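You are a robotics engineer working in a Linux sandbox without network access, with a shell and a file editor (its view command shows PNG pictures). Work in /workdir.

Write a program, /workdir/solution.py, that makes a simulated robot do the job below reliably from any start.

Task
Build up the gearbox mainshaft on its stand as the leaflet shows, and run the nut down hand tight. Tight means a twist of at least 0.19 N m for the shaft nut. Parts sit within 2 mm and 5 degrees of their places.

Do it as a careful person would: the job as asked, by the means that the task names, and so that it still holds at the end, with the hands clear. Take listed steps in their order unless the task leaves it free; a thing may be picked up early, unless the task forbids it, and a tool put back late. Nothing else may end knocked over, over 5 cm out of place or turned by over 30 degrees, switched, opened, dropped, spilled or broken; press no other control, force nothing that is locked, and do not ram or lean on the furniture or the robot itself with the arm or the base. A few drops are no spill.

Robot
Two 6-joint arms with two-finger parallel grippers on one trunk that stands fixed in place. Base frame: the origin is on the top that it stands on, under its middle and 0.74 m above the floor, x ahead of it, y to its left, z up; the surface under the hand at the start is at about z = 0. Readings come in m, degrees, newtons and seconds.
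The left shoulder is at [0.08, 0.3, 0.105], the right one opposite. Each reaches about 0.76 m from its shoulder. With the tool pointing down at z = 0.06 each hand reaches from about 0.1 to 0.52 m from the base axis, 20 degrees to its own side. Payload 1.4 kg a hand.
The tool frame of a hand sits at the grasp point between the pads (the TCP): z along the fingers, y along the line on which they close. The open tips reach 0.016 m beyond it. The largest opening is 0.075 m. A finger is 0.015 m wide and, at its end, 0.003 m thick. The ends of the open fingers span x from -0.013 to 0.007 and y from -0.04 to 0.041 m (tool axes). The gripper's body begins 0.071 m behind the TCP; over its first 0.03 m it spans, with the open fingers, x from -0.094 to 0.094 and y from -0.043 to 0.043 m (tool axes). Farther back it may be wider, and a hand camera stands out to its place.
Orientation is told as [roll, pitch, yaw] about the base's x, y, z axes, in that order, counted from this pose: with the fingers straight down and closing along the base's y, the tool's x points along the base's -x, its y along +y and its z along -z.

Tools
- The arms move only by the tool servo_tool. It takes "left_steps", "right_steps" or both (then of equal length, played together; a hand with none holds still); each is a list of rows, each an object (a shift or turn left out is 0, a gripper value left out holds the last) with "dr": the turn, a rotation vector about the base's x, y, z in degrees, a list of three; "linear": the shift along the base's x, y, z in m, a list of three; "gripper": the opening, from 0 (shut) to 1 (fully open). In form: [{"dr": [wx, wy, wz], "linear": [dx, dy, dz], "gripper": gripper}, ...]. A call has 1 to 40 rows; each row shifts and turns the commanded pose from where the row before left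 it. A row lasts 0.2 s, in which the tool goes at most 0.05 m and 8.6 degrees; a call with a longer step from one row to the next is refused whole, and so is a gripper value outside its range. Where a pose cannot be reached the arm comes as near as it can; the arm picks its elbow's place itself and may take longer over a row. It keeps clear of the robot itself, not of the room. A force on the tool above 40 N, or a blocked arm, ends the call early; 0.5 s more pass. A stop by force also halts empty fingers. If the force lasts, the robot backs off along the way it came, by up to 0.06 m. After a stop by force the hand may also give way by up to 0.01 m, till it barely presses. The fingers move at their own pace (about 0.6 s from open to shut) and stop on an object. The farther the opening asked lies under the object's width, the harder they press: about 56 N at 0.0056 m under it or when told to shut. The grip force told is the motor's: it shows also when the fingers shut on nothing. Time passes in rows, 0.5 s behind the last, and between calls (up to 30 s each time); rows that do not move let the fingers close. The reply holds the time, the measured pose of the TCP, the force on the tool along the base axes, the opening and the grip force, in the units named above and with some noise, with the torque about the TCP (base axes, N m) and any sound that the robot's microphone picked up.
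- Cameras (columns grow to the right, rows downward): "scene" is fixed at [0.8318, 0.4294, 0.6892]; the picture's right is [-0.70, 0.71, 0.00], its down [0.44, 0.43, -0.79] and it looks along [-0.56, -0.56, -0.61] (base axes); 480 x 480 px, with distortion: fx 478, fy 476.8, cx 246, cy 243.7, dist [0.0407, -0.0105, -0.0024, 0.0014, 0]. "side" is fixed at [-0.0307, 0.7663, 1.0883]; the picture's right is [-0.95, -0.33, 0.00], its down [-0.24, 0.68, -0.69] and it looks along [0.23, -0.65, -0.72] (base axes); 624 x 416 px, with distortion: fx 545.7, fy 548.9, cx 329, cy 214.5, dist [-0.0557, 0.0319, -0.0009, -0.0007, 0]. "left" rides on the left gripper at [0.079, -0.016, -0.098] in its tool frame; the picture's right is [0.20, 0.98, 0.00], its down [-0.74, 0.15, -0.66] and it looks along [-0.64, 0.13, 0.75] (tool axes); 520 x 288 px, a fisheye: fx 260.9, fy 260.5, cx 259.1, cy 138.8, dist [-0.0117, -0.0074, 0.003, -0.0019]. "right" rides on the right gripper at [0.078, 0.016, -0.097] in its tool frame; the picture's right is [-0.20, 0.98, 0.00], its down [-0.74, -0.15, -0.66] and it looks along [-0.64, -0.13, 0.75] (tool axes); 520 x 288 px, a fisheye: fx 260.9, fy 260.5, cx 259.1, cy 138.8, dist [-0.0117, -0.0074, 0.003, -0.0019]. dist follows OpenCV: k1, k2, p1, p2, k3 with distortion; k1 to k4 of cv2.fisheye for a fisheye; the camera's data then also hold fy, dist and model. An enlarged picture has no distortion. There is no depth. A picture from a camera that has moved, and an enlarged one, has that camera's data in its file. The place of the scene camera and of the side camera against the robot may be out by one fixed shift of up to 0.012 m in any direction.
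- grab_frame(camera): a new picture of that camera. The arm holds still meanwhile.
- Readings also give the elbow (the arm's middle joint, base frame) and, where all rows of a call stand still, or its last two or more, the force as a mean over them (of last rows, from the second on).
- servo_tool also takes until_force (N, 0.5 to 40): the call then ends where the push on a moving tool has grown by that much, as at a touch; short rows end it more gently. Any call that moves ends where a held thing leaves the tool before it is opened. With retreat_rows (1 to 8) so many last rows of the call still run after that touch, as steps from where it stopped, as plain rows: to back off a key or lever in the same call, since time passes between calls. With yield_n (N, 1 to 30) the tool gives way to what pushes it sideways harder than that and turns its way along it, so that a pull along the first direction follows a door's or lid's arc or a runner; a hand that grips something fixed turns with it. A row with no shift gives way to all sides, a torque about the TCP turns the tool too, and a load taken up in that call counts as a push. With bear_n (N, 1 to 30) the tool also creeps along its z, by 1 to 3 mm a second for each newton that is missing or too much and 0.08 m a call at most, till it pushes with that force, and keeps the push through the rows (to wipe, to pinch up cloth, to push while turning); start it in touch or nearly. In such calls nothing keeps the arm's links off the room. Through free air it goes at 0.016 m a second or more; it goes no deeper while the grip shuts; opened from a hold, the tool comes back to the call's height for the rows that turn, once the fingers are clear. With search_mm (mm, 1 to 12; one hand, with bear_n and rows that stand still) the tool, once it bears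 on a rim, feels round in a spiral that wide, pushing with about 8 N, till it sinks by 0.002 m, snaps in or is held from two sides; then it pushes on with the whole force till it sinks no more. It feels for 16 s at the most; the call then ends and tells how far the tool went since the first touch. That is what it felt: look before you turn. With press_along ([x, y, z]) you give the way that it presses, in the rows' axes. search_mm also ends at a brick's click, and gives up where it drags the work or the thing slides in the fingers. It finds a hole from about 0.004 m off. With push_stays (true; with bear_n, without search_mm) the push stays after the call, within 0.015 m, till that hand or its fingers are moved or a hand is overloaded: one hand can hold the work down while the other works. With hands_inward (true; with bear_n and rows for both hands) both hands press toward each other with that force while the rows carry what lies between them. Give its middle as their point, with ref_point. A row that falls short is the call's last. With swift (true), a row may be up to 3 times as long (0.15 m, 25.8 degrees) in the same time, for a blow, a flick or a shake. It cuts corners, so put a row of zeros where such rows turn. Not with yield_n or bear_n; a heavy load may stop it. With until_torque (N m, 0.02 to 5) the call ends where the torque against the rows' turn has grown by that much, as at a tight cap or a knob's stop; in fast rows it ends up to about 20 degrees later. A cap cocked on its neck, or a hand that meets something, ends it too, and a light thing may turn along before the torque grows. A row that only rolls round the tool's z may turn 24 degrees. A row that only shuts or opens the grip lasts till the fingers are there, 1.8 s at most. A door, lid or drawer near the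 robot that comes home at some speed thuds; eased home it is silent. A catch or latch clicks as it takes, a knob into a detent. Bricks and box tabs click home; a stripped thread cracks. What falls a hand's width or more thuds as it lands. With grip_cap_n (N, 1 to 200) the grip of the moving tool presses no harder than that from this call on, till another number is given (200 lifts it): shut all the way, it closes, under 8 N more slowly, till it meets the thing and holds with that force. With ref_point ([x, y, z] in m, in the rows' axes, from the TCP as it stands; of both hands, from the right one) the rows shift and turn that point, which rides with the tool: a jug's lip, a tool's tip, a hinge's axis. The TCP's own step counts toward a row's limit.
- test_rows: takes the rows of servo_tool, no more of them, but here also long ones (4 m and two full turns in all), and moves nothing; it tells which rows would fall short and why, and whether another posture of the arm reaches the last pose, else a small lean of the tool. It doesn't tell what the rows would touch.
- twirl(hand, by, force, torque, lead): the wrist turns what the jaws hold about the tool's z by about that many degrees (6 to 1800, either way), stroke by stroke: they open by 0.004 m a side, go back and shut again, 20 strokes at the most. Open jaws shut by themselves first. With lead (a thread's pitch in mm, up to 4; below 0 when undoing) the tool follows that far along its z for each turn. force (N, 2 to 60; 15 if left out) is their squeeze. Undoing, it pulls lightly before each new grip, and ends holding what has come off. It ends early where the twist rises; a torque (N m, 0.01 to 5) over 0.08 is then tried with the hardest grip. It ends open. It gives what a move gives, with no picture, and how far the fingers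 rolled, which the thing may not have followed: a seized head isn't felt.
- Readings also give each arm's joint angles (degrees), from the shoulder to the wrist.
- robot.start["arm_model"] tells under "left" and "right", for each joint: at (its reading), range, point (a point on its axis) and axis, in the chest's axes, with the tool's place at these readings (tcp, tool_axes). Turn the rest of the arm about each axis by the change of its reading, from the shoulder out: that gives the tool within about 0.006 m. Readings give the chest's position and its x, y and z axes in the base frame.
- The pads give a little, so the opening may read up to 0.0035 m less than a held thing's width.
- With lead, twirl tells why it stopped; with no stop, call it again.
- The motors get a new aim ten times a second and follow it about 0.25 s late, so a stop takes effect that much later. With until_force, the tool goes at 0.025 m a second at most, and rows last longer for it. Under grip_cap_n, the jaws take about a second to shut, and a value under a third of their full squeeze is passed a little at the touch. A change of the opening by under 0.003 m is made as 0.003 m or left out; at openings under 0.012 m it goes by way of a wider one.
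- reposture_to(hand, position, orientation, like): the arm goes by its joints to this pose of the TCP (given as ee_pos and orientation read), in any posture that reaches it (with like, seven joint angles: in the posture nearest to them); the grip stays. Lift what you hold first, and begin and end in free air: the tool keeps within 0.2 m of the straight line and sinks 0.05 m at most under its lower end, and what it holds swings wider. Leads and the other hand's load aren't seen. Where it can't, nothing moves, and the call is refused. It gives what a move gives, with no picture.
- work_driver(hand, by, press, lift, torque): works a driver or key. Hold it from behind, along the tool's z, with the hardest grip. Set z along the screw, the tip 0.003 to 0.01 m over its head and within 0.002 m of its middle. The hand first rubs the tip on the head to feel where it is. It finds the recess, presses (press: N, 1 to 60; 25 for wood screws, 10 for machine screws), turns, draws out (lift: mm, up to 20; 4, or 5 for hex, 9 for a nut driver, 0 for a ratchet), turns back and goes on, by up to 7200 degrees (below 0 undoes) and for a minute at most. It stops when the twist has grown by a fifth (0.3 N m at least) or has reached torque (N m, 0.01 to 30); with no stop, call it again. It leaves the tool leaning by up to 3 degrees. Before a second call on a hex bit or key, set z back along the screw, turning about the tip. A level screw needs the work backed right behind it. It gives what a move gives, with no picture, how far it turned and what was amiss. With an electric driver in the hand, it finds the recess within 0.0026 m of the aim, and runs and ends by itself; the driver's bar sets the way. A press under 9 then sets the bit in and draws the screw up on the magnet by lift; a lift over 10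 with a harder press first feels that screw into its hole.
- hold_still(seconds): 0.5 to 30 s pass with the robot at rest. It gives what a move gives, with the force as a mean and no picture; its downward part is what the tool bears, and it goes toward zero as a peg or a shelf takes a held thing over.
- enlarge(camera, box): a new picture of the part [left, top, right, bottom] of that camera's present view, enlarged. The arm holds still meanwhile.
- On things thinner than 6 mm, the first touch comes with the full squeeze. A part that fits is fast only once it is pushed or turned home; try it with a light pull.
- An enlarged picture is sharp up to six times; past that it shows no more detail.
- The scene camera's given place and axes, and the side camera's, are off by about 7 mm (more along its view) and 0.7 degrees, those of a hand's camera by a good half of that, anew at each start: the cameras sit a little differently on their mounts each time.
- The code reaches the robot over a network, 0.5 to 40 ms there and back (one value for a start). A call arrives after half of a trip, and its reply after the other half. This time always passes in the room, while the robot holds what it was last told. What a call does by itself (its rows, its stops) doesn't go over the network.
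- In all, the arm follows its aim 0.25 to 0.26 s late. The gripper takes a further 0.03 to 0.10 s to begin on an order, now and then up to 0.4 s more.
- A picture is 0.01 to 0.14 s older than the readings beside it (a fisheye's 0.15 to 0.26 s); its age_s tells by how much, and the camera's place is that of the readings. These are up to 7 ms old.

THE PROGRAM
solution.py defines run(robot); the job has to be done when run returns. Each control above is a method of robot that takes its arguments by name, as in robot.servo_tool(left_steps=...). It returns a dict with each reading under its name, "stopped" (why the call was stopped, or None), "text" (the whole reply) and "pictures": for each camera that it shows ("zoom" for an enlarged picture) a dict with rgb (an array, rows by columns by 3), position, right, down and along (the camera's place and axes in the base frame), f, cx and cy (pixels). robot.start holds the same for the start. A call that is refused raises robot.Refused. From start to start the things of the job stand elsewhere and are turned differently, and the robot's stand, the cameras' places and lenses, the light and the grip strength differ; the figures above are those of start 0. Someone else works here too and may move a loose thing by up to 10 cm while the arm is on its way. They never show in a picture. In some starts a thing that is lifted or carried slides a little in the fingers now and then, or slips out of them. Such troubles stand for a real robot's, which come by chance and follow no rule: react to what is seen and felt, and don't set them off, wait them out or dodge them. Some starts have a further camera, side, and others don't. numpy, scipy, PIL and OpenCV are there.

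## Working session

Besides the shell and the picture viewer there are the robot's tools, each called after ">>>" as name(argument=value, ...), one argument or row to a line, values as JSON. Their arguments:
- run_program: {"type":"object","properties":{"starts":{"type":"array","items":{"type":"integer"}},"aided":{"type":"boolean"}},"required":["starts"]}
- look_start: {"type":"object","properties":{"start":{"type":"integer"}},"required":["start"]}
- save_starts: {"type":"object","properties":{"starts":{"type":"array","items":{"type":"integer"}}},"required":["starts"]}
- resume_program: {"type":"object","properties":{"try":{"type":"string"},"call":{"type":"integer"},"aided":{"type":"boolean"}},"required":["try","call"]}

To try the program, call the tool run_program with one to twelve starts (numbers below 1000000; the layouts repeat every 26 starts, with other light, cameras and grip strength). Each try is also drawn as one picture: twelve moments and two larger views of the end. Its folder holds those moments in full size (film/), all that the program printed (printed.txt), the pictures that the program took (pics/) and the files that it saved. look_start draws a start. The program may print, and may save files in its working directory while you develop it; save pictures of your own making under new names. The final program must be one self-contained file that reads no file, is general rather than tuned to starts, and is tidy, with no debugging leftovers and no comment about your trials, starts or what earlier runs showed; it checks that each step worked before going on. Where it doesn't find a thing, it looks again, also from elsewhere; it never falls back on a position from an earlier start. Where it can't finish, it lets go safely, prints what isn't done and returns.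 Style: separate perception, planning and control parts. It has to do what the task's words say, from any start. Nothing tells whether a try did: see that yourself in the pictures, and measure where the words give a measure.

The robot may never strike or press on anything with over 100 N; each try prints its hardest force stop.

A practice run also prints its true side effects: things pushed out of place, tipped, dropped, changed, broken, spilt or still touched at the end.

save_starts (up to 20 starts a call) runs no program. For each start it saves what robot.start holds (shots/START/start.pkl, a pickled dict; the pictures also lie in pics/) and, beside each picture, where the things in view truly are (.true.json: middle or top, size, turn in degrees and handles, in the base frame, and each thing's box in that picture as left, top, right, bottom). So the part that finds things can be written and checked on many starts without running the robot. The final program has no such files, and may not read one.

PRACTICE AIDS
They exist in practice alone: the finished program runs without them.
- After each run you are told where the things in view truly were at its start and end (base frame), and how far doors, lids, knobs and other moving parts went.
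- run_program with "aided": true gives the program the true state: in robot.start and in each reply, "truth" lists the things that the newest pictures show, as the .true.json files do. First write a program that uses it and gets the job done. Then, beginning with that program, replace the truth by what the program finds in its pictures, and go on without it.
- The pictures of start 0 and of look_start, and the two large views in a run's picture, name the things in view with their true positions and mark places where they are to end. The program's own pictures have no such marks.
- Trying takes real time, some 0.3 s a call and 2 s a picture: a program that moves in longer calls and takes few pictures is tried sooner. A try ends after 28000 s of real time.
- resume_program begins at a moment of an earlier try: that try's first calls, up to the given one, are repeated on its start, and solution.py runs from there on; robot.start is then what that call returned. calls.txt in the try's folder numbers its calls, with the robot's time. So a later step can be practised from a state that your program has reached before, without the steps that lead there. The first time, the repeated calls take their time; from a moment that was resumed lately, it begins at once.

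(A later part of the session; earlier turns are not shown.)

```bash
cd /workdir && sed -n 261,480p src/i_plan.py
```

```text
def cheapest(options):
    return min(filter(None, options), key=lambda option: option.cost, default=None)


class Planner:
    """Chooses hands, grasps and ways."""
    LEANS = np.arange(0, 41, 5) * DEG
    RELAY_LEANS = np.arange(-35, 36, 5) * DEG

    def __init__(self, bench, arms):
        self.bench, self.arms, self.rng = bench, arms, np.random.default_rng(0)
        self.parking = {hand: raised_pose(hand, 0) for hand in HANDS}

    def choose_parking(self):
        """Each arm waits on its outer side, as far as the wall allows."""
        for hand in HANDS:
            poses = [raised_pose(hand, inward, reach) for inward, reach in ((-55, 0.24), (-80, 0.22), (-100, 0.2), (-20, 0.2))]
            self.parking[hand] = self.first_free(hand, poses, 0.035) or self.parking[hand]

    def room(self, hand, parked=True, **options):
        """The room of one arm, with the other arm in it: parked, or where it is now."""
        other = other_hand(hand)
        balls = body_balls(other, FULL_OPENING)
        joints = inverse(other, self.parking[other] if parked else self.arms[other].pose)
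        shoulder = (*arm_base(other)[:2], 0.115, 0.06)
        return self.bench.room(np.vstack([np.c_[place_balls(other, joints, balls), balls[:, 4]], shoulder]), **options)

    def spare(self, hand, poses):
        """How far the joints stay from their stops at these poses."""
        return min(joint_room(self.bench.calibration.joints(hand, pose)) for pose in poses)

    def gaps(self, hand, poses, room, opening=FULL_OPENING):
        """The least gaps of the fingers, of the rest of the arm, and to the robot itself at these poses; None if one is out of reach."""
        true, read = [inverse(hand, pose) for pose in poses], [self.bench.calibration.joints(hand, pose) for pose in poses]
        if any(q is None for q in true) or min(map(joint_room, read)) < JOINT_SPARE:
            return None
        gaps = room.gaps(hand, np.array(true), body_balls(hand, opening))
        return gaps[:, :FINGER_BALLS].min(), gaps[:, FINGER_BALLS:].min(), self_gap(hand, np.array(true + read), opening).min()

    def first_free(self, hand, poses, margin=0.025):
        room = self.room(hand)
        return next((pose for pose in poses if min(self.gaps(hand, [pose], room) or [0]) > margin), None)

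    def lookouts(self):
        """The free poses from which a hand's camera can overlook the bench."""
        rooms = {hand: self.room(hand) for hand in HANDS}
        poses = [(hand, raised_pose(hand, *lookout)) for hand in HANDS for lookout in LOOKOUTS]
        return [(hand, pose) for hand, pose in poses if min(self.gaps(hand, [pose], rooms[hand]) or [0]) > 0.025]

    def viewpoint(self, hand, target, swerve, distances):
        """A free pose from which the hand's camera sees the target, so far round from the side of the arm's base."""
        return self.first_free(hand, (view_pose(hand, target, distance, elevation * DEG, bearing(hand, target) + swerve * share, 32 * DEG)
                                      for share in (1, 0.5) for distance in distances for elevation in (35, 25, 45)), 0.035)

    def way(self, hand, goal, load=()):
        """Joint angles to be read along a free way to the goal."""
        arm, room = self.arms[hand], self.room(hand, False)
        balls, end = body_balls(hand, arm.width, load), inverse(hand, goal)

        def gap(joints):
            return np.minimum(room.gaps(hand, joints, balls).min(-1), self_gap(hand, joints, arm.width, load))

        for margin in (0.03, 0.018, 0.01):
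            way = None if end is None else find_way(hand, inverse(hand, arm.pose), end, gap, margin, self.rng)
            way = way and [self.bench.calibration.joints(hand, forward(hand, q)) for q in way[1:]]
            if way and min(map(joint_room, way)) > -DEG:
                return way
        raise Trouble(f"the {hand} arm finds no free way")

    def closeness(self, hand, poses, room, opening):
        """The cost of how near a hand at these poses comes to things, to the robot and to its stops, or None if too near."""
        gaps = self.gaps(hand, poses, room, opening)
        if not gaps or gaps[0] < -2 * MM or gaps[1] < 4 * MM or gaps[2] < MM:
            return None
        shares = np.array([*gaps, self.spare(hand, poses)]) / (0.008, 0.025, 0.018, 15 * DEG)
        return np.maximum(0, 1 - shares) ** 2 @ (2, 3, 12, 2)

    def rated(self, grasp, tool, top, room):
        """The grasp with the cost of taking a part of this height at this pose of the tool added, or None."""
        cost = self.closeness(grasp.hand, [tool, drawn_back(tool, top), drawn_back(tool, top, STANDOFF), lifted(tool)], room, grasp.opening)
        return None if cost is None else replace(grasp, cost=grasp.cost + cost)

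    def grasp(self, hand, part, place, lean):
        """The best way for a hand that leans so to take or set down a part at this place, or None."""
        kind, room, best = part.kind, self.room(hand, without=part), None
        cramped = trunk_distance(place) < 0.1
        swerves = np.arange(-100, 101, 5 if cramped else 10) * DEG
        if kind is NUT and part.pose and np.allclose(part.pose.p, place):
            swerves = wrap(part.pose.yaw + NUT_FLATS - bearing(hand, place), 60 * DEG) + np.arange(-120, 121, 60) * DEG
        for swerve, narrow in itertools.product(sorted(swerves, key=abs), (False, True)):
            facing, opening = bearing(hand, place) + swerve, grasp_opening(kind, 0.009 if narrow else 0.016)
            across = abs(wrap(facing - self.bench.board.yaw, np.pi)) if place[2] > 0.012 and self.bench.board else 0
            cost = 0.3 * swerve ** 2 + 1.5 * across ** 2 + stretch(hand, place) + narrow + part.dislike(hand, facing, lean)
            if across < 50 * DEG and (best is None or cost < best.cost):
                tool = grasp_pose(kind, place, facing, lean)
                best = cheapest([best, self.rated(Grasp(hand, facing, lean, cost, opening), tool, place[2] + kind.height, room)])
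        return best

    def shaft_cost(self, hand, kind, lean, facings, room):
        """The cost of working on the shaft facing these ways, or None if the hand cannot."""
        stand = self.bench.stand.p
        poses = [grasp_pose(kind, stand + UP * z, facing, lean) for z in (max(kind.seat, 0.06), SHAFT_TOP + 0.015) for facing in facings]
        gaps = self.gaps(hand, poses, room)
        if not gaps or min(gaps) < 0.012:
            return None
        joints = self.bench.calibration.joints(hand, poses[0])
        pushing = joints + joint_lead(hand, joints, poses[0].inv(stand), -UP * (PUSHES.get(kind, LIGHT_PUSH) + 4))
        liked = 35 if kind is WASHER else 30 if kind.seat < 0.07 else 20 if kind is NUT else 25
        return (3 * max(0, 1 - gaps[1] / 0.035) ** 2 + 3 * max(0, 1 - self.spare(hand, poses) / (18 * DEG)) ** 2
                + 3 * max(0, 1 - self_gap(hand, pushing, kind.width) / 0.012) ** 2 + stretch(hand, stand) + ((lean / DEG - liked) / 15) ** 2)

    def approach(self, hand, kind, lean):
        """The best side from which a hand that leans so brings a part down the shaft, or None."""
        room, options = self.room(hand, shaft=False), []
        turns = {HUB: np.array([-35, 35]) * DEG, SLEEVE: np.array([-15, 15]) * DEG}.get(kind, np.zeros(1))
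        for swerve in np.arange(-60, 61, 10) * DEG:
            facing = bearing(hand, self.bench.stand.p) + swerve
            cost = self.shaft_cost(hand, kind, lean, facing + turns, room)
            options.append(cost is not None and Grasp(hand, facing, lean, cost + 0.3 * swerve ** 2))
        return cheapest(options)

    def sweep(self, hand, lean):
        """The best strokes with which a hand that leans so turns the nut, or None."""
        room, options = self.room(hand, shaft=False), []
        for swerve, span in itertools.product(np.arange(-43, 41, 10) * DEG, (120 * DEG, 60 * DEG)):
            facings = bearing(hand, self.bench.stand.p) + swerve + np.array([span / 2 + SWEEP_SPARE, 0, -span / 2])
            cost = self.shaft_cost(hand, NUT, lean, facings, room)
            options.append(cost is not None and Sweep(hand, facings[1] + span / 2, facings[1] - span / 2, lean, cost + 0.3 * swerve ** 2 + 1.5 * (span < 2)))
        return cheapest(options)

    def best_at_shaft(self, kind):
        """The best approach or sweep of either hand for a part that is on the shaft."""
        best = cheapest(self.at_shaft(hand, kind, lean) for hand in HANDS for lean in self.LEANS)
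        if best is None:
            raise Hopeless("the shaft is out of reach")
        return best

    def at_shaft(self, hand, kind, lean):
        return self.sweep(hand, lean) if kind is NUT else self.approach(hand, kind, lean)

    def resting_places(self, part, toward):
        """Free places on the bench for a part, those near these points first."""
        places = BENCH_CELLS[(BENCH_CELLS[:, 0] > 0.14) & (abs(BENCH_CELLS[:, 1]) < 0.34)] * (1, 1, 0)
        room = self.bench.room(without=part)
        gaps = np.min([trunk_distance(places)] + [room.distance(places + UP * z) for z in (0.003, 0.06)], 0) - part.kind.shape.radius
        cost = sum(12 * np.abs(np.linalg.norm(places - point, axis=1) - 0.28) ** 1.5 for point in toward) + 3 * np.maximum(0, 1 - gaps / 0.05) ** 2
        return [place for k in np.argsort(cost) if gaps[k] > 0.018 for place in [places[k]]][:12]

    def resting_place(self, hand, part, hold):
        """Where the hand can set a part down, and the way it faces there: where it lay, if it can."""
        kind, lean, room = part.kind, lean_of(hold), self.room(hand, without=part)
        level, back = release_lean(kind, lean) == lean, part.last_place
        if level and (back[2] > 0.012 or room.distance(back + UP * 3 * MM) > kind.shape.radius + 8 * MM):
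            grasp = self.grasp(hand, part, back, lean)
            if grasp:
                return back, grasp.facing
        options = []
        for rank, place in enumerate(self.resting_places(part, [arm_base(hand)])):
            for swerve in np.arange(-75, 76, 25) * DEG:
                tool = release_pose(hand, kind, hold, place, bearing(hand, place) + swerve)
                cost = self.closeness(hand, [tool, tool.shifted(UP * LIFT), tool.shifted(-tool.axis * 0.05)], room, grasp_opening(kind))
                options += [(cost + 0.3 * swerve ** 2 + 0.05 * rank, place, facing_of(tool))] if cost is not None else []
        if not options:
            raise Trouble(f"there is no place for the {kind.name}")
        return min(options, key=lambda option: option[0])[1:]

    def righting(self, part):
        """The grasp that takes a part which lies askew or hemmed in, and where to set it down, facing which way."""
        kind, pose, place, options = part.kind, part.pose, part.last_place, []
        uphill = np.arctan2(pose.axis[1], pose.axis[0])
        for hand, facing, lean in itertools.product(HANDS, uphill + np.arange(36) * 10 * DEG, np.arange(-40, 41, 5) * DEG):
            hold = righted_hold(kind, Pose(R=attitude(facing, lean)).inv @ pose)
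            swerve, release = wrap(facing - bearing(hand, place)), release_lean(kind, lean_of(hold))
            if abs(hold.axis[1]) < 0.13 and abs(swerve) < 110 * DEG and abs(release) < 61 * DEG:
                cost = 0.3 * swerve ** 2 + 50 * hold.axis[1] ** 2 + (lean - 20 * DEG) ** 2 + stretch(hand, place) + part.dislike(hand, facing, lean)
                cost += 2 * abs(lean_of(hold) - release) + 8 * max(0, abs(release) - 40 * DEG)
                options += [Grasp(hand, facing, lean, cost + narrow + 250 * (7 * MM - depth), grasp_opening(kind, 0.009 if narrow else 0.016), depth)
                            for narrow in (False, True) for depth in np.array([7, 4, 2]) * MM]
        rooms, best = {hand: self.room(hand, without=part) for hand in HANDS}, None
        for grasp in sorted(options, key=lambda grasp: grasp.cost):
            if best and best[0].cost < grasp.cost:
                break
            tool = taking_pose(kind, pose, grasp)
            grasp = self.rated(grasp, tool, kind.shape.span(pose)[1], rooms[grasp.hand])
            if grasp and (best is None or grasp.cost < best[0].cost - 0.2):
                with suppress(Trouble):
                    best = grasp, *self.resting_place(grasp.hand, part, righted_hold(kind, tool.inv @ pose))
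        if best is None:
            raise Trouble(f"the {kind.name} cannot be reached")
        return best

    def fetching(self, part):
        """The grasp that takes a loose part, and where to set it down, facing which way, if it has to be taken anew to be fitted."""
        if part.askew:
            return self.righting(part)
        kind = part.kind
        fitting = {(hand, lean): self.at_shaft(hand, kind, lean) for hand in HANDS for lean in self.LEANS}

        def direct(place, hands):
            grasps = [self.grasp(hand, part, place, lean) for (hand, lean), fit in fitting.items() if fit and hand in hands]
            return cheapest(replace(grasp, cost=grasp.cost + fitting[grasp.hand, grasp.lean].cost) for grasp in grasps if grasp)

        best, plan = direct(part.pose.p, HANDS), (None, None)
        if best is None or (best.cost > RELAY_COST + 1.5 and not kind.rest):
            for hand in HANDS:
                takes = filter(None, (self.grasp(hand, part, part.pose.p, lean) for lean in self.RELAY_LEANS))
                takes = sorted((replace(take, cost=take.cost + (take.lean / DEG - 20) ** 2 / 900) for take in takes), key=lambda take: take.cost)[:3]
                for second_hand in {hand for (hand, _), fit in fitting.items() if fit and takes}:
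                    for place in self.resting_places(part, [arm_base(hand), arm_base(second_hand)])[:6]:
                        second = direct(place, [second_hand])
                        for take in takes if second else []:
                            put = self.grasp(hand, part, place, take.lean)
                            cost = put and take.cost + put.cost + second.cost + RELAY_COST
                            if put and (best is None or cost < best.cost):
                                best, plan = replace(take, cost=cost), (place, put.facing)
        return (best, *plan) if best else self.righting(part)
```

```bash
cd /workdir && cat src/k_job.py src/l_carry.py
```

```text
# ======================================================================================
# Control: moving about and looking round
# ======================================================================================
class Worker:
    """The robot with all that it knows; part is the part in a hand, and hold its pose in the tool's axes."""

    def __init__(self, robot):
        self.rig, self.calibration = Rig(robot), Calibration()
        self.arms = {hand: Arm(self.rig, hand, self.calibration) for hand in HANDS}
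        self.eyes = Eyes(self.rig, self.arms, self.calibration)
        self.bench = Bench(self.calibration)
        self.planner = Planner(self.bench, self.arms)
        self.part = self.hold = None
        self.hand = HANDS[0]

    @property
    def arm(self):
        """The arm at work."""
        return self.arms[self.hand]

    def go(self, hand, pose, pace=1.0):
        load = load_balls(self.part.kind, self.hold) if self.part and hand == self.hand else ()
        self.arms[hand].travel(self.planner.way(hand, pose, load), pace)

    def park(self, hand):
        if np.linalg.norm(self.arms[hand].pose.p - self.planner.parking[hand].p) > 0.03:
            self.go(hand, self.planner.parking[hand])

    def take_turn(self, hand):
        self.park(other_hand(hand))
        self.hand = hand

    def visit(self, hand, pose):
        """Take an empty hand to a pose; tells whether it got there."""
        try:
            self.take_turn(hand)
            self.go(hand, pose)
        except Trouble:
            return False
        return True


class Scout(Worker):
    """Finds the stand, the leaflet and the parts."""

    def draw_back(self, hand):
        arm = self.arms[hand]
        if arm.width < FULL_OPENING - 3 * MM:
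            arm.open(FULL_OPENING)
        self.eyes.find_mount(hand)
        arm.line(Pose(arm.pose.p + (-0.02, 0, 0.07), attitude(0, 18 * DEG)), 0.012, free=True)
        arm.line(self.planner.parking[hand], 0.015, free=True)

    def find_stand(self, views):
        """Look for the stand with each hand, which also tells how its camera leans; the pictures are added to the views."""
        for hand in HANDS:
            for lookout in [(40,), (20,), (60,), (0,), (80,), (30, 0.26, 0.21, 20), (55, 0.26, 0.21, 20)]:
                if self.visit(hand, raised_pose(hand, *lookout)):
                    views.append(self.eyes.picture(hand))
                    if self.eyes.find_stand(hand, views[-1], self.bench.stand_found):
                        self.bench.stand_found = True
                        break
        if not self.bench.stand_found:
            raise Trouble("the stand is not to be seen")
        self.bench.unseen = 0.045

    def study_stand(self, hand):
        """Measure the stand from three sides, to learn the arm's errors and how the shaft's splines lie."""
        for swerve in np.array([0, 35, -35]) * DEG:
            pose = self.planner.viewpoint(hand, self.bench.stand(UP * 0.07), swerve, (0.24, 0.28, 0.33))
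            if pose and self.visit(hand, pose):
                view = self.eyes.close_up(hand, stand_outline(self.bench.stand), 16)
                stand, match = self.eyes.stand(view, STAND)
                if match > GOOD_MATCH:
                    turned, lead = best_phase(view, SHAFT_SPLINES, stand, (0, np.pi / 2))
                    self.bench.spline_votes += lead * np.cos(2 * (turned.yaw - stand.yaw))

    def look_over(self, sightings, reach=0.6, stray=None):
        """Add the things that the working hand's camera shows, and that are not known yet, to the sightings: those that lie
        flat, and those that may be a stray part lying anyhow."""
        view, blockers = self.eyes.picture(self.hand), self.bench.blockers()
        places, kinds, size = round_spots(view, blockers, reach), list(KINDS), (0.04, -0.025, 0.015)
        if stray:
            known = [(part.kind.shape, part.pose) for part in self.bench.loose()]
            busy = [place for place in busy_spots(view, blockers + known, 0.42, stray.kind.shape.radius) if not self.bench.explains(place)]
            places += sorted(busy[:8], key=lambda place: np.linalg.norm(place - stray.last_place))[:3]
            kinds = [kind for kind in KINDS if kind is stray.kind or not (kind in RINGS and stray.kind in RINGS)]
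            size = (0.042, -0.025, max(2 * stray.kind.shape.radius - 0.012, 0.015))
        for place in places:
            earlier = [other for other in sightings if np.linalg.norm(other.place - place) < 0.035]
            if self.bench.explains(place) or any(other.clear for other in earlier):
                continue
            view = self.eyes.close_up(self.hand, outline(Pose(place), *size), 4)
            sighting = identify(view, place, {kind: self.bench.rest(kind, place) for kind in kinds}, blockers, stray and stray.kind)
            if all(sighting.lead > other.lead for other in earlier):
                sightings[:] = [other for other in sightings if other not in earlier] + [sighting]
        return assign(sightings, self.bench.unfitted())

    def note(self, found):
        """Take over where parts were sighted; a part that has a place keeps it unless it was clearly seen elsewhere."""
        changed = [kind for kind, sighting in found.items()
                   if self.bench.parts[kind].pose is None or (sighting.clear and sighting.kind is kind)]
        for kind in changed:
            self.bench.parts[kind].lies_at(found[kind].poses[kind], 5 * MM)
        return changed

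    def search(self, kinds, stray=None):
        """Look over the bench, first round where a stray part was last, till these parts are found; tells whether they were."""
        need = np.exp(-np.linalg.norm(BENCH_CELLS - stray.last_place, axis=1) / 0.08) + 0.003 if stray else np.ones(len(BENCH_CELLS))
        lookouts, blockers, sightings, found = self.planner.lookouts(), self.bench.blockers(), [], {}
        covers = np.array([oversight(self.eyes.preview(hand, pose), BENCH_CELLS, blockers) for hand, pose in lookouts])
        for look in range(min(26, len(lookouts))):
            missing = any(kind not in found for kind in kinds)
            unclear = [found[kind].place for kind in kinds if kind in found and not found[kind].clear and look < 18]
            if not missing and not unclear:
                break
            wanted = need * missing / need.sum()
            for place in unclear:
                wanted[np.linalg.norm(BENCH_CELLS - place, axis=1).argmin()] += 0.05
            effort = [1 + 2 * np.linalg.norm(pose.p - self.arms[hand].pose.p) for hand, pose in lookouts]
            k = (covers @ wanted / effort).argmax()
            if self.visit(*lookouts[k]):
                need, found = need * (1 - covers[k]), self.look_over(sightings, stray=stray)
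            covers[k] = 0
        self.note(found)
        return all(kind in found for kind in kinds)

    def find_again(self, part):
        """Look for a part that is not where it was; if need be, for all loose parts anew."""
        stray = part if part.last_place is not None else None
        if not self.search([part.kind], stray):
            for other in self.bench.loose():
                other.lose()
            self.bench.unseen = 0.045
            self.search(self.bench.unfitted(), stray)
            self.bench.unseen = 0
        if part.pose is None:
            raise Trouble(f"the {part.kind.name} is not to be seen")

    def get_ready(self):
        views = []
        for hand in HANDS:
            self.draw_back(hand)
            views.append(self.eyes.picture(hand))
        self.find_stand(views)
        for hand in HANDS:
            self.study_stand(hand)
        leaflet, share = find_leaflet(views)
        if share > 0.35:
            self.bench.leaflet = leaflet
            self.planner.choose_parking()
        self.search(KINDS)
        on_board = [self.bench.parts[kind].pose for kind in (WASHER, LOWER_RING, UPPER_RING)]
        if all(on_board):
            self.bench.board = board_pose(*(pose.p for pose in on_board))
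        self.bench.unseen = 0
# ======================================================================================
# Control: taking parts and setting them down
# ======================================================================================
class Carrier(Scout):
    """Picks parts up, watches them in the hand, and hands them over by way of the bench."""

    def see_part(self, part):
        """The picture of a loose part, and its pose as seen from where the camera is believed to be."""
        view = self.eyes.close_up(self.hand, outline(part.pose, part.kind.shape.radius + 2 * part.doubt, 0, part.kind.height))
        pose, match = (self.eyes.askew_part if part.askew else self.eyes.loose_part)(view, part.kind, part.pose, part.doubt)
        if match <= part.kind.least_match:
            part.lose()
            raise Trouble(f"the {part.kind.name} is not where it was")
        part.lies_at(pose if part.askew else Pose((*pose.p[:2], part.pose.p[2]), turn(UP * pose.yaw)), 1.5 * MM)
        return view, pose

    def held_outline(self):
        return outline(self.arm.pose @ self.hold, self.part.kind.shape.radius + 2 * MM, -3 * MM, self.part.kind.height + 2 * MM)

    def see_held(self, view, blockers=()):
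        """Measure how the part sits in the fingers; it may have slid."""
        kind = self.part.kind
        if not self.grips(kind):
            raise Trouble(f"the {kind.name} has left the fingers")
        hold, match = self.eyes.held_part(view, self.hand, kind, self.hold, blockers)
        if match <= 0.9 * kind.least_match:
            raise Trouble(f"the {kind.name} is not seen in the hand")
        pitch = 2 * np.pi / max(kind.shape.symmetry, 1)
        self.hold = hold.spun(np.round((hold.inv @ self.hold).yaw / pitch) * pitch)

    def grips(self, kind):
        return 0.8 * kind.width < self.arm.width < kind.width + 2.5 * MM

    def close_on(self, part, pose):
        """Shut the fingers on the part, which is at this pose."""
        hold = righted_hold(part.kind, self.arm.pose.inv @ pose)
        hold.p[1] -= hold(UP * part.kind.shape.waist)[1]
        self.arm.grip(0)
        if not self.grips(part.kind):
            raise Trouble(f"the fingers did not close on the {part.kind.name}")
        self.part, self.hold = part, hold
        part.lose()

    def pick(self, part, grasp):
        self.take_turn(grasp.hand)
        arm, kind = self.arm, part.kind
        arm.open(grasp.opening)
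        top = kind.shape.span(part.pose)[1]
        self.go(arm.hand, drawn_back(taking_pose(kind, part.pose, grasp), top, STANDOFF))
        if self.note(self.look_over([], 0.3)):
            raise Changed("a part has been moved")
        view, first = self.see_part(part)
        if kind is HUB:
            first = best_phase(view, HUB_BORE, first, np.array([0, 20, 40]) * DEG)[0]
        arm.line(drawn_back(taking_pose(kind, first, grasp), top, 3 * MM), free=True)
        _, pose = self.see_part(part)
        tool = taking_pose(kind, pose, replace(grasp, facing=facing_of(arm.pose)) if kind is NUT else grasp)
        arm.settle(drawn_back(tool, top), across=1.2 * MM, along=2 * MM, angle=DEG)
        arm.line(tool.shifted(UP * 1.5 * MM), 4 * MM, free=True)
        arm.settle(tool, (0, 0, PAD_MIDDLE), 0.9 * MM, 0.7 * MM, 0.7 * DEG)
        if kind is HUB:
            pose = pose.spun(np.round((pose.inv @ first).yaw / (20 * DEG)) * 20 * DEG)
        self.close_on(part, pose)
        arm.line(lifted(arm.pose), free=True)

    def put_down(self, place, facing):
        arm, part = self.arm, self.part
        self.go(arm.hand, release_pose(arm.hand, part.kind, self.hold, place, facing).shifted(UP * LIFT), 0.6)
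        with suppress(Trouble):
            self.see_held(self.eyes.close_up(arm.hand, self.held_outline()))
        tool = release_pose(arm.hand, part.kind, self.hold, place, facing)
        arm.line(tool.shifted(UP * 8 * MM), 4 * MM, free=True)
        arm.settle(tool.shifted(UP * 4 * MM), self.hold.p, 3 * MM, 2 * MM, 1.5 * DEG)
        arm.line(arm.pose.shifted(-UP * 7 * MM), 2 * MM)
        part.lies_at(Pose((*(arm.pose @ self.hold).p[:2], place[2])), 5 * MM)
        self.open_hand()
        arm.line(arm.pose.shifted(-arm.pose.axis * 0.05 + UP * 0.01), free=True)
        self.see_part(part)

    @property
    def lean(self):
        return lean_of(self.hold)

    def open_hand(self, opening=None):
        self.arm.open(opening)
        self.part = self.hold = None

    def fetch(self, part):
        """Get the part into a hand that can fit it."""
        if part.pose is None:
            self.find_again(part)
        grasp, place, facing = self.planner.fetching(part)
        try:
            self.pick(part, grasp)
        except Trouble:
            part.failed.append(grasp)
            raise
        if place is None:
            self.see_held(self.eyes.close_up(self.hand, self.held_outline()))
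        else:
            self.put_down(place, facing)
            self.fetch(part)
```

```bash
cd /workdir && cat src/m_fit.py src/n_nut.py
```

```text
# ======================================================================================
# Control: fitting a part on the shaft
# ======================================================================================
ENTRIES = {WASHER: 99 * MM, LARGE_CAGE: 99 * MM, LARGE_GEAR: 83 * MM, LOWER_RING: 83 * MM, HUB: 99 * MM, SLEEVE: 99 * MM,
           UPPER_RING: 101.5 * MM, SMALL_GEAR: 125 * MM}
TIP_FLOORS = {LOWER_RING: 77 * MM, UPPER_RING: 103 * MM}
WASHER_REACH = 72 * MM
SPLINE_PITCH = {HUB: 60 * DEG, SLEEVE: 20 * DEG}


class Fitter(Carrier):
    """Brings the held part down the shaft, and checks where it sits."""

    def sight(self, level):
        """Measure the held part and the shaft in one picture; level is the height of what the part meets next. Returns the stand's pose."""
        stand, stack = self.bench.stand, self.bench.stack
        view = self.eyes.close_up(self.hand, np.vstack([self.held_outline(), outline(stand, 0.02, level - 0.035, level)]))
        self.see_held(view, [(stack, stand)])
        stand, match = self.eyes.stand(view, stack, [(self.part.kind.shape, self.arm.pose @ self.hold)])
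        if match <= FAIR_MATCH and level >= SHAFT_TOP:
            raise Trouble("the shaft is not seen from the hand")
        return stand

    def height(self, stand):
        return stand.inv((self.arm.pose @ self.hold).p)[2]

    def mating_turn(self, stand):
        """The least turn about the shaft that puts the held part's splines into the gaps."""
        kind, yaw = self.part.kind, (stand.inv @ self.arm.pose @ self.hold).yaw
        if kind not in SPLINE_PITCH:
            return 0.0
        wanted = self.bench.parts[HUB].seen.yaw + 10 * DEG if kind is SLEEVE else 30 * DEG * (self.bench.spline_votes > 0)
        return wrap(wanted - yaw, SPLINE_PITCH[kind])

    def line_up(self, level, across, trust=6 * MM):
        """Bring the held part onto the shaft's axis, just over this level; it is looked at again after a move longer than trust."""
        arm = self.arm
        for _ in range(4):
            stand = self.sight(level)
            goal = on_shaft(arm.pose, self.hold, stand, level + 3 * MM, self.mating_turn(stand))
            change = goal.minus(arm.pose)
            if max(np.linalg.norm(change[:3]) / (7 * MM), np.linalg.norm(change[3:]) / (3 * DEG)) > 1:
                arm.line(goal.shifted(UP * MM), 4 * MM, free=True)
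            settled = arm.settle(goal, self.hold.p, across, 2.8 * MM, (1.5 if self.part.kind in RINGS else 0.8) * DEG)
            if settled and np.linalg.norm(change[:2]) < trust and np.linalg.norm(change[3:]) < 5 * DEG:
                break
        return stand

    def lower(self, stand, height):
        """Down the shaft's axis, till the part is at this height or is held up."""
        top = self.height(stand)
        foot, overshoot = self.arm.pose.shifted(-stand.axis * top), 0.0
        levels = np.linspace(top, height, int(max(top - height, 0) / 0.014) + 2)
        for upper, under in zip(levels, levels[1:]):
            stop = self.arm.line(foot.shifted(stand.axis * (under + overshoot)), 2.5 * MM, foot.shifted(stand.axis * (upper + overshoot)))
            if stop or self.height(stand) > under + 4 * MM:
                break
            overshoot = max(overshoot + under - self.height(stand), 0)

    def press(self, stand, force):
        """Push the held part down with a force that grows to this one, till it sinks no more."""
        tool, level, push = on_shaft(self.arm.pose, self.hold, stand, 0), self.height(stand), min(8.0, force)
        with suppress(Trouble):
            for _ in range(25):
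                stop = self.arm.bear(tool.shifted(stand.axis * level), self.hold.p, -stand.axis * push, -stand.axis * 3 * MM)
                sunk, level = level - self.height(stand), self.height(stand)
                if stop or (push == force and sunk < MM):
                    break
                push = min(push + 5 * (sunk < 3 * MM), force)
        for _ in range(1 + (force > LIGHT_PUSH)):
            self.arm.bear(tool.shifted(stand.axis * self.height(stand)), self.hold.p, np.zeros(3))

    def wriggle(self, stand):
        """Circle and turn a part that has caught, pushing lightly, till it sinks."""
        level, tool = self.height(stand), self.arm.pose
        reach = SPLINE_PITCH.get(self.part.kind, 8 * DEG) / 2 + 2 * DEG
        corners = np.array([0, 5 * DEG, -5 * DEG, reach, -reach, 0])
        spins = np.concatenate([np.arange(a, b, np.sign(b - a) * DEG) for a, b in zip(corners, corners[1:])])
        poses = [on_shaft(tool, self.hold, stand, level, spin).shifted(heading(0.7 * k) * min(0.5 + 0.08 * k, 2.5) * MM) for k, spin in enumerate(spins)]
        for first in range(0, len(poses) - 1, 4):
            if self.arm.glide(poses[first:first + 5], push=(self.hold.p, -stand.axis * 5)) or self.height(stand) < level - 2.5 * MM:
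                break
        self.arm.bear(on_shaft(self.arm.pose, self.hold, stand, self.height(stand)), self.hold.p, np.zeros(3))

    def sink(self, stand, height, force=0):
        """Bring the part down to this height, and push it there with this force; tells whether it got there."""
        for attempt in range(3):
            if attempt:
                stand = self.sight(self.height(stand))
                if self.height(stand) < height + 2 * MM:
                    return True
                self.wriggle(stand)
            self.lower(stand, height)
            if force:
                self.press(stand, force)
            if self.height(stand) < height + 3.5 * MM:
                return True
        return False

    def come_over_shaft(self, facing):
        """Carry the held part to just over the shaft's end; returns the stand's pose."""
        self.go(self.hand, on_shaft(Pose(R=attitude(facing, self.lean)), self.hold, self.bench.stand, SHAFT_TOP + 0.014), 0.6)
        return self.line_up(SHAFT_TOP, 1.2 * MM if self.part.kind in ENTRIES else 0.8 * MM)

    def thread_on(self):
        kind = self.part.kind
        approach = self.planner.approach(self.hand, kind, self.lean)
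        if approach is None:
            raise Trouble(f"the {kind.name} cannot be brought over the shaft")
        self.seat(self.come_over_shaft(approach.facing))

    def seat(self, stand):
        """From wherever the held part is on the shaft down to its seat, or to where it can slide home by itself."""
        kind = self.part.kind
        if kind in RINGS or (kind in ENTRIES and self.height(stand) > ENTRIES[kind] - 3 * MM):
            if not self.sink(stand, ENTRIES[kind] + 6 * MM):
                raise Trouble(f"the {kind.name} does not go down the shaft")
            stand = self.line_up(ENTRIES[kind], 0.8 * MM, 1.5 * MM if kind in RINGS else 6 * MM)
        if lowest_height(self.hold) > kind.seat + 6 * MM and kind not in RINGS:
            self.sink(stand, lowest_height(self.hold))
        elif kind not in RINGS:
            self.sink(stand, kind.seat + 0.5 * MM, PUSHES.get(kind, LIGHT_PUSH))

    def let_go(self):
        """Leave the held part on the shaft."""
        self.arm.relax()
        self.part.level = self.height(self.bench.stand)
        self.open_hand(grasp_opening(self.part.kind))
        self.back_off()

    def back_off(self):
        tool = self.arm.pose
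        self.arm.line(tool.shifted(-tool.axis * 0.03 - unit(tool.axis * (1, 1, 0)) * 0.035), 8 * MM, free=True)

    def see_fitted(self, kind):
        """The stand's pose, a part's pose on it, and how well that matches."""
        stand, stack = self.bench.stand, self.bench.stack
        level = self.bench.parts[kind].level or kind.seat
        view = self.eyes.close_up(self.hand, outline(stand, 0.036, kind.seat - 0.03, max(level, kind.seat) + kind.height + 0.025))
        stand, _ = self.eyes.stand(view, stack, [(kind.shape, stand @ Pose(UP * z)) for z in (kind.seat, level)])
        return stand, *self.eyes.part_on_shaft(view, kind, stand, stack)

    def find_on_shaft(self, part, here=True):
        """See where a part sits on the shaft, from where the hand is and, unless it is plainly home, from elsewhere."""
        kind, seen = part.kind, [self.see_fitted(part.kind)] if here else []
        for swerve in np.array([25, -25]) * DEG:
            if any(match > kind.least_match and is_home(kind, pose) for _, pose, match in seen):
                break
            pose = self.planner.viewpoint(self.hand, self.bench.stand(UP * (kind.seat + 0.02)), swerve, (0.2, 0.24, 0.28))
            if pose and self.visit(self.hand, pose):
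                seen.append(self.see_fitted(kind))
        _, pose, match = max(seen, key=lambda sight: sight[2] + 0.05 * is_home(kind, sight[1]), default=(None, None, 0))
        if match > kind.least_match:
            part.seen, part.level = pose, pose.p[2]
        elif part.level and part.level > SHAFT_TOP - 0.012:
            part.lose()

    def take_on_shaft(self, part, facing, lean):
        """Grip a part that sits on the shaft; returns the stand's pose."""
        arm, kind = self.arm, part.kind
        arm.open(grasp_opening(kind))
        tool = grasp_pose(kind, self.bench.stand(UP * part.level), facing, lean)
        self.go(arm.hand, tool.shifted(-tool.axis * 0.03 - heading(facing) * 0.035))
        stand, pose, match = self.see_fitted(kind)
        if match <= 0.8 * kind.least_match:
            raise Trouble(f"the {kind.name} is not seen on the shaft")
        tool = grasp_pose(kind, stand(pose.p), facing, lean)
        tool = tool.shifted(UP * (max(pose.p[2], lowest_height(tool.inv @ stand @ pose), TIP_FLOORS.get(kind, 0) - kind.tips) - pose.p[2]))
        arm.line(tool.shifted(UP * MM), 4 * MM, free=True)
        arm.settle(tool, (0, 0, PAD_MIDDLE), 1.2 * MM, 1.2 * MM, 1.2 * DEG)
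        self.close_on(part, stand @ pose)
        return self.sight(pose.p[2])

    def fit(self, part):
        """Take a part from wherever it is to its seat."""
        if is_fitted(part):
            return
        if part.level:
            approach = self.planner.best_at_shaft(part.kind)
            self.take_turn(approach.hand)
            self.seat(self.take_on_shaft(part, approach.facing, approach.lean))
        else:
            if self.part is None:
                self.fetch(part)
            self.thread_on()
        self.let_go()
        self.find_on_shaft(part)
        if not is_fitted(part):
            raise Trouble(f"the {part.kind.name} is not seen on its seat")


def is_fitted(part):
    """A washer that has caught below the fingers' reach is pressed home by the needle bearing, whose seat then shows it."""
    return part.home or (part.kind is WASHER and part.seen is not None and part.level < WASHER_REACH)
# ======================================================================================
# Control: the nut, and the whole job
# ======================================================================================
TIGHT = 0.42
NUT_RUNNING = 0.08
ATTEMPTS = 7


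class Builder(Fitter):
    """Fits the parts in their order, runs the nut down, and recovers from what goes wrong."""

    def nut_pose(self, stand, height, facing, lean):
        return grasp_pose(NUT, stand(UP * height), facing, lean)

    def stroke(self, stand, height, last, lean):
        """Turn the held nut clockwise till the hand faces the last way; returns the twist (N m) that it met beyond running free."""
        arm, first = self.arm, facing_of(self.arm.pose)
        last = first + wrap(last - first)
        middle, twists = self.nut_pose(stand, 0, 0, lean).inv(stand.p), []
        step = 45 * DEG if height > NUT.seat + 1.6 * MM else 10 * DEG
        while first > last + DEG and max(twists, default=0) < TIGHT:
            goal = max(first - (5 * DEG if twists and twists[-1] > 0.12 else step), last)
            stop = arm.glide([self.nut_pose(stand, height, a, lean) for a in np.linspace(first, goal, int((first - goal) / (5 * DEG)) + 2)],
                             push=(middle, -UP * 3))
            twists.append(arm.twist_about(middle) - NUT_RUNNING)
            first = goal if not stop else last
        arm.bear(self.nut_pose(stand, height, facing_of(arm.pose), lean), middle, np.zeros(3))
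        return max(twists, default=0)

    def run_nut_down(self, part):
        """Stroke by stroke, with a look at the nut after each, till it is tight on its seat."""
        twist = 0.0
        if part.level:
            sweep = self.planner.best_at_shaft(NUT)
            self.take_turn(sweep.hand)
            self.arm.open(grasp_opening(NUT))
            tool = self.nut_pose(self.bench.stand, part.level, sweep.first, sweep.lean)
            self.go(self.hand, tool.shifted(UP * 0.03))
        else:
            if self.part is None:
                self.fetch(part)
            sweep = self.planner.sweep(self.hand, self.lean)
            if sweep is None:
                raise Trouble("the nut cannot be turned from there")
            stand = self.come_over_shaft(sweep.first)
            self.lower(stand, SHAFT_TOP - 3 * MM)
            part.level = SHAFT_TOP
            twist = self.stroke(stand, SHAFT_TOP - MM, sweep.last, sweep.lean)
        arm, levels = self.arm, []
        while True:
            if self.part:
                self.open_hand(grasp_opening(NUT))
                arm.glide([self.nut_pose(stand, part.level + MM, a, sweep.lean)
                           for a in np.linspace(facing_of(arm.pose), facing_of(arm.pose) + wrap(sweep.first - facing_of(arm.pose)), 22)], free=True)
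            stand, pose, match = self.see_fitted(NUT)
            if match <= NUT.least_match:
                raise Trouble("the nut is not seen on the shaft")
            part.seen, part.level = pose, pose.p[2]
            levels.append(part.level)
            if twist >= TIGHT and part.home:
                return self.back_off()
            if len(levels) > 6 and levels[-1] > levels[-7] - 0.6 * MM or len(levels) > 70:
                raise Trouble("the nut does not run down")
            facing = sweep.first - ((sweep.first - (stand @ pose).yaw - NUT_FLATS + SWEEP_SPARE) % (60 * DEG) - SWEEP_SPARE)
            tool = self.nut_pose(stand, part.level, facing, sweep.lean)
            if np.linalg.norm(tool.minus(arm.pose) / ([5 * MM] * 3 + [5 * DEG] * 3)) > 1:
                arm.line(tool.shifted(UP * MM), free=True)
            arm.settle(tool, tool.inv(stand(UP * part.level)), 1.2 * MM, angle=DEG)
            self.close_on(part, stand @ pose)
            part.level = levels[-1]
            twist = self.stroke(stand, part.level, sweep.last, sweep.lean)

    def recover(self, part):
        """After a step that failed: let go where that is safe, draw back, and find out where the part is."""
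        self.arm.relax()
        held = self.part is not None and self.grips(part.kind)
        place = self.bench.stand.inv((self.arm.pose @ self.hold).p if self.part else self.arm.pose.p)
        at_shaft = np.hypot(*place[:2]) < 0.03
        if held and at_shaft and place[2] < SHAFT_TOP - 3 * MM:
            self.let_go()
        elif held:
            self.arm.withdraw(0.02)
            return self.put_down(*self.planner.resting_place(self.hand, part, self.hold))
        else:
            if self.part:
                part.last_place = self.arm.pose.p * (1, 1, 0)
            self.open_hand()
            if at_shaft:
                self.back_off()
            elif self.arm.pose.p[2] < 0.07:
                self.arm.withdraw()
        lost_there = part.pose is None and part.last_place is not None and np.hypot(*self.bench.stand.inv(part.last_place)[:2]) < 0.04
        if part.level or lost_there:
            self.find_on_shaft(part, at_shaft)

    def mount(self, part):
        for _ in range(ATTEMPTS):
            try:
                self.run_nut_down(part) if part.kind is NUT else self.fit(part)
                return self.bench.fit(part)
            except Changed:
                continue
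            except Trouble as trouble:
                print(f"{trouble}; trying again")
            try:
                self.recover(part)
            except Trouble as trouble:
                print(f"{trouble} while recovering")
        raise Hopeless(f"the {part.kind.name} could not be fitted")

    def stand_down(self):
        """Let go of what is held, and take both hands clear."""
        for step in (lambda: self.part and self.recover(self.part), lambda: self.park(self.hand), lambda: self.park(other_hand(self.hand))):
            try:
                step()
            except Trouble as trouble:
                print(f"{trouble} while drawing back")

    def build(self):
        try:
            self.get_ready()
            for kind in self.bench.unfitted():
                self.mount(self.bench.parts[kind])
            print("The mainshaft is built up and its nut is tight.")
        except (Trouble, Hopeless) as trouble:
            print(f"Stopped: {trouble}. Not fitted: {', '.join(kind.name for kind in self.bench.unfitted())}.")
        finally:
            self.stand_down()


def run(robot):
    Builder(robot).build()
```

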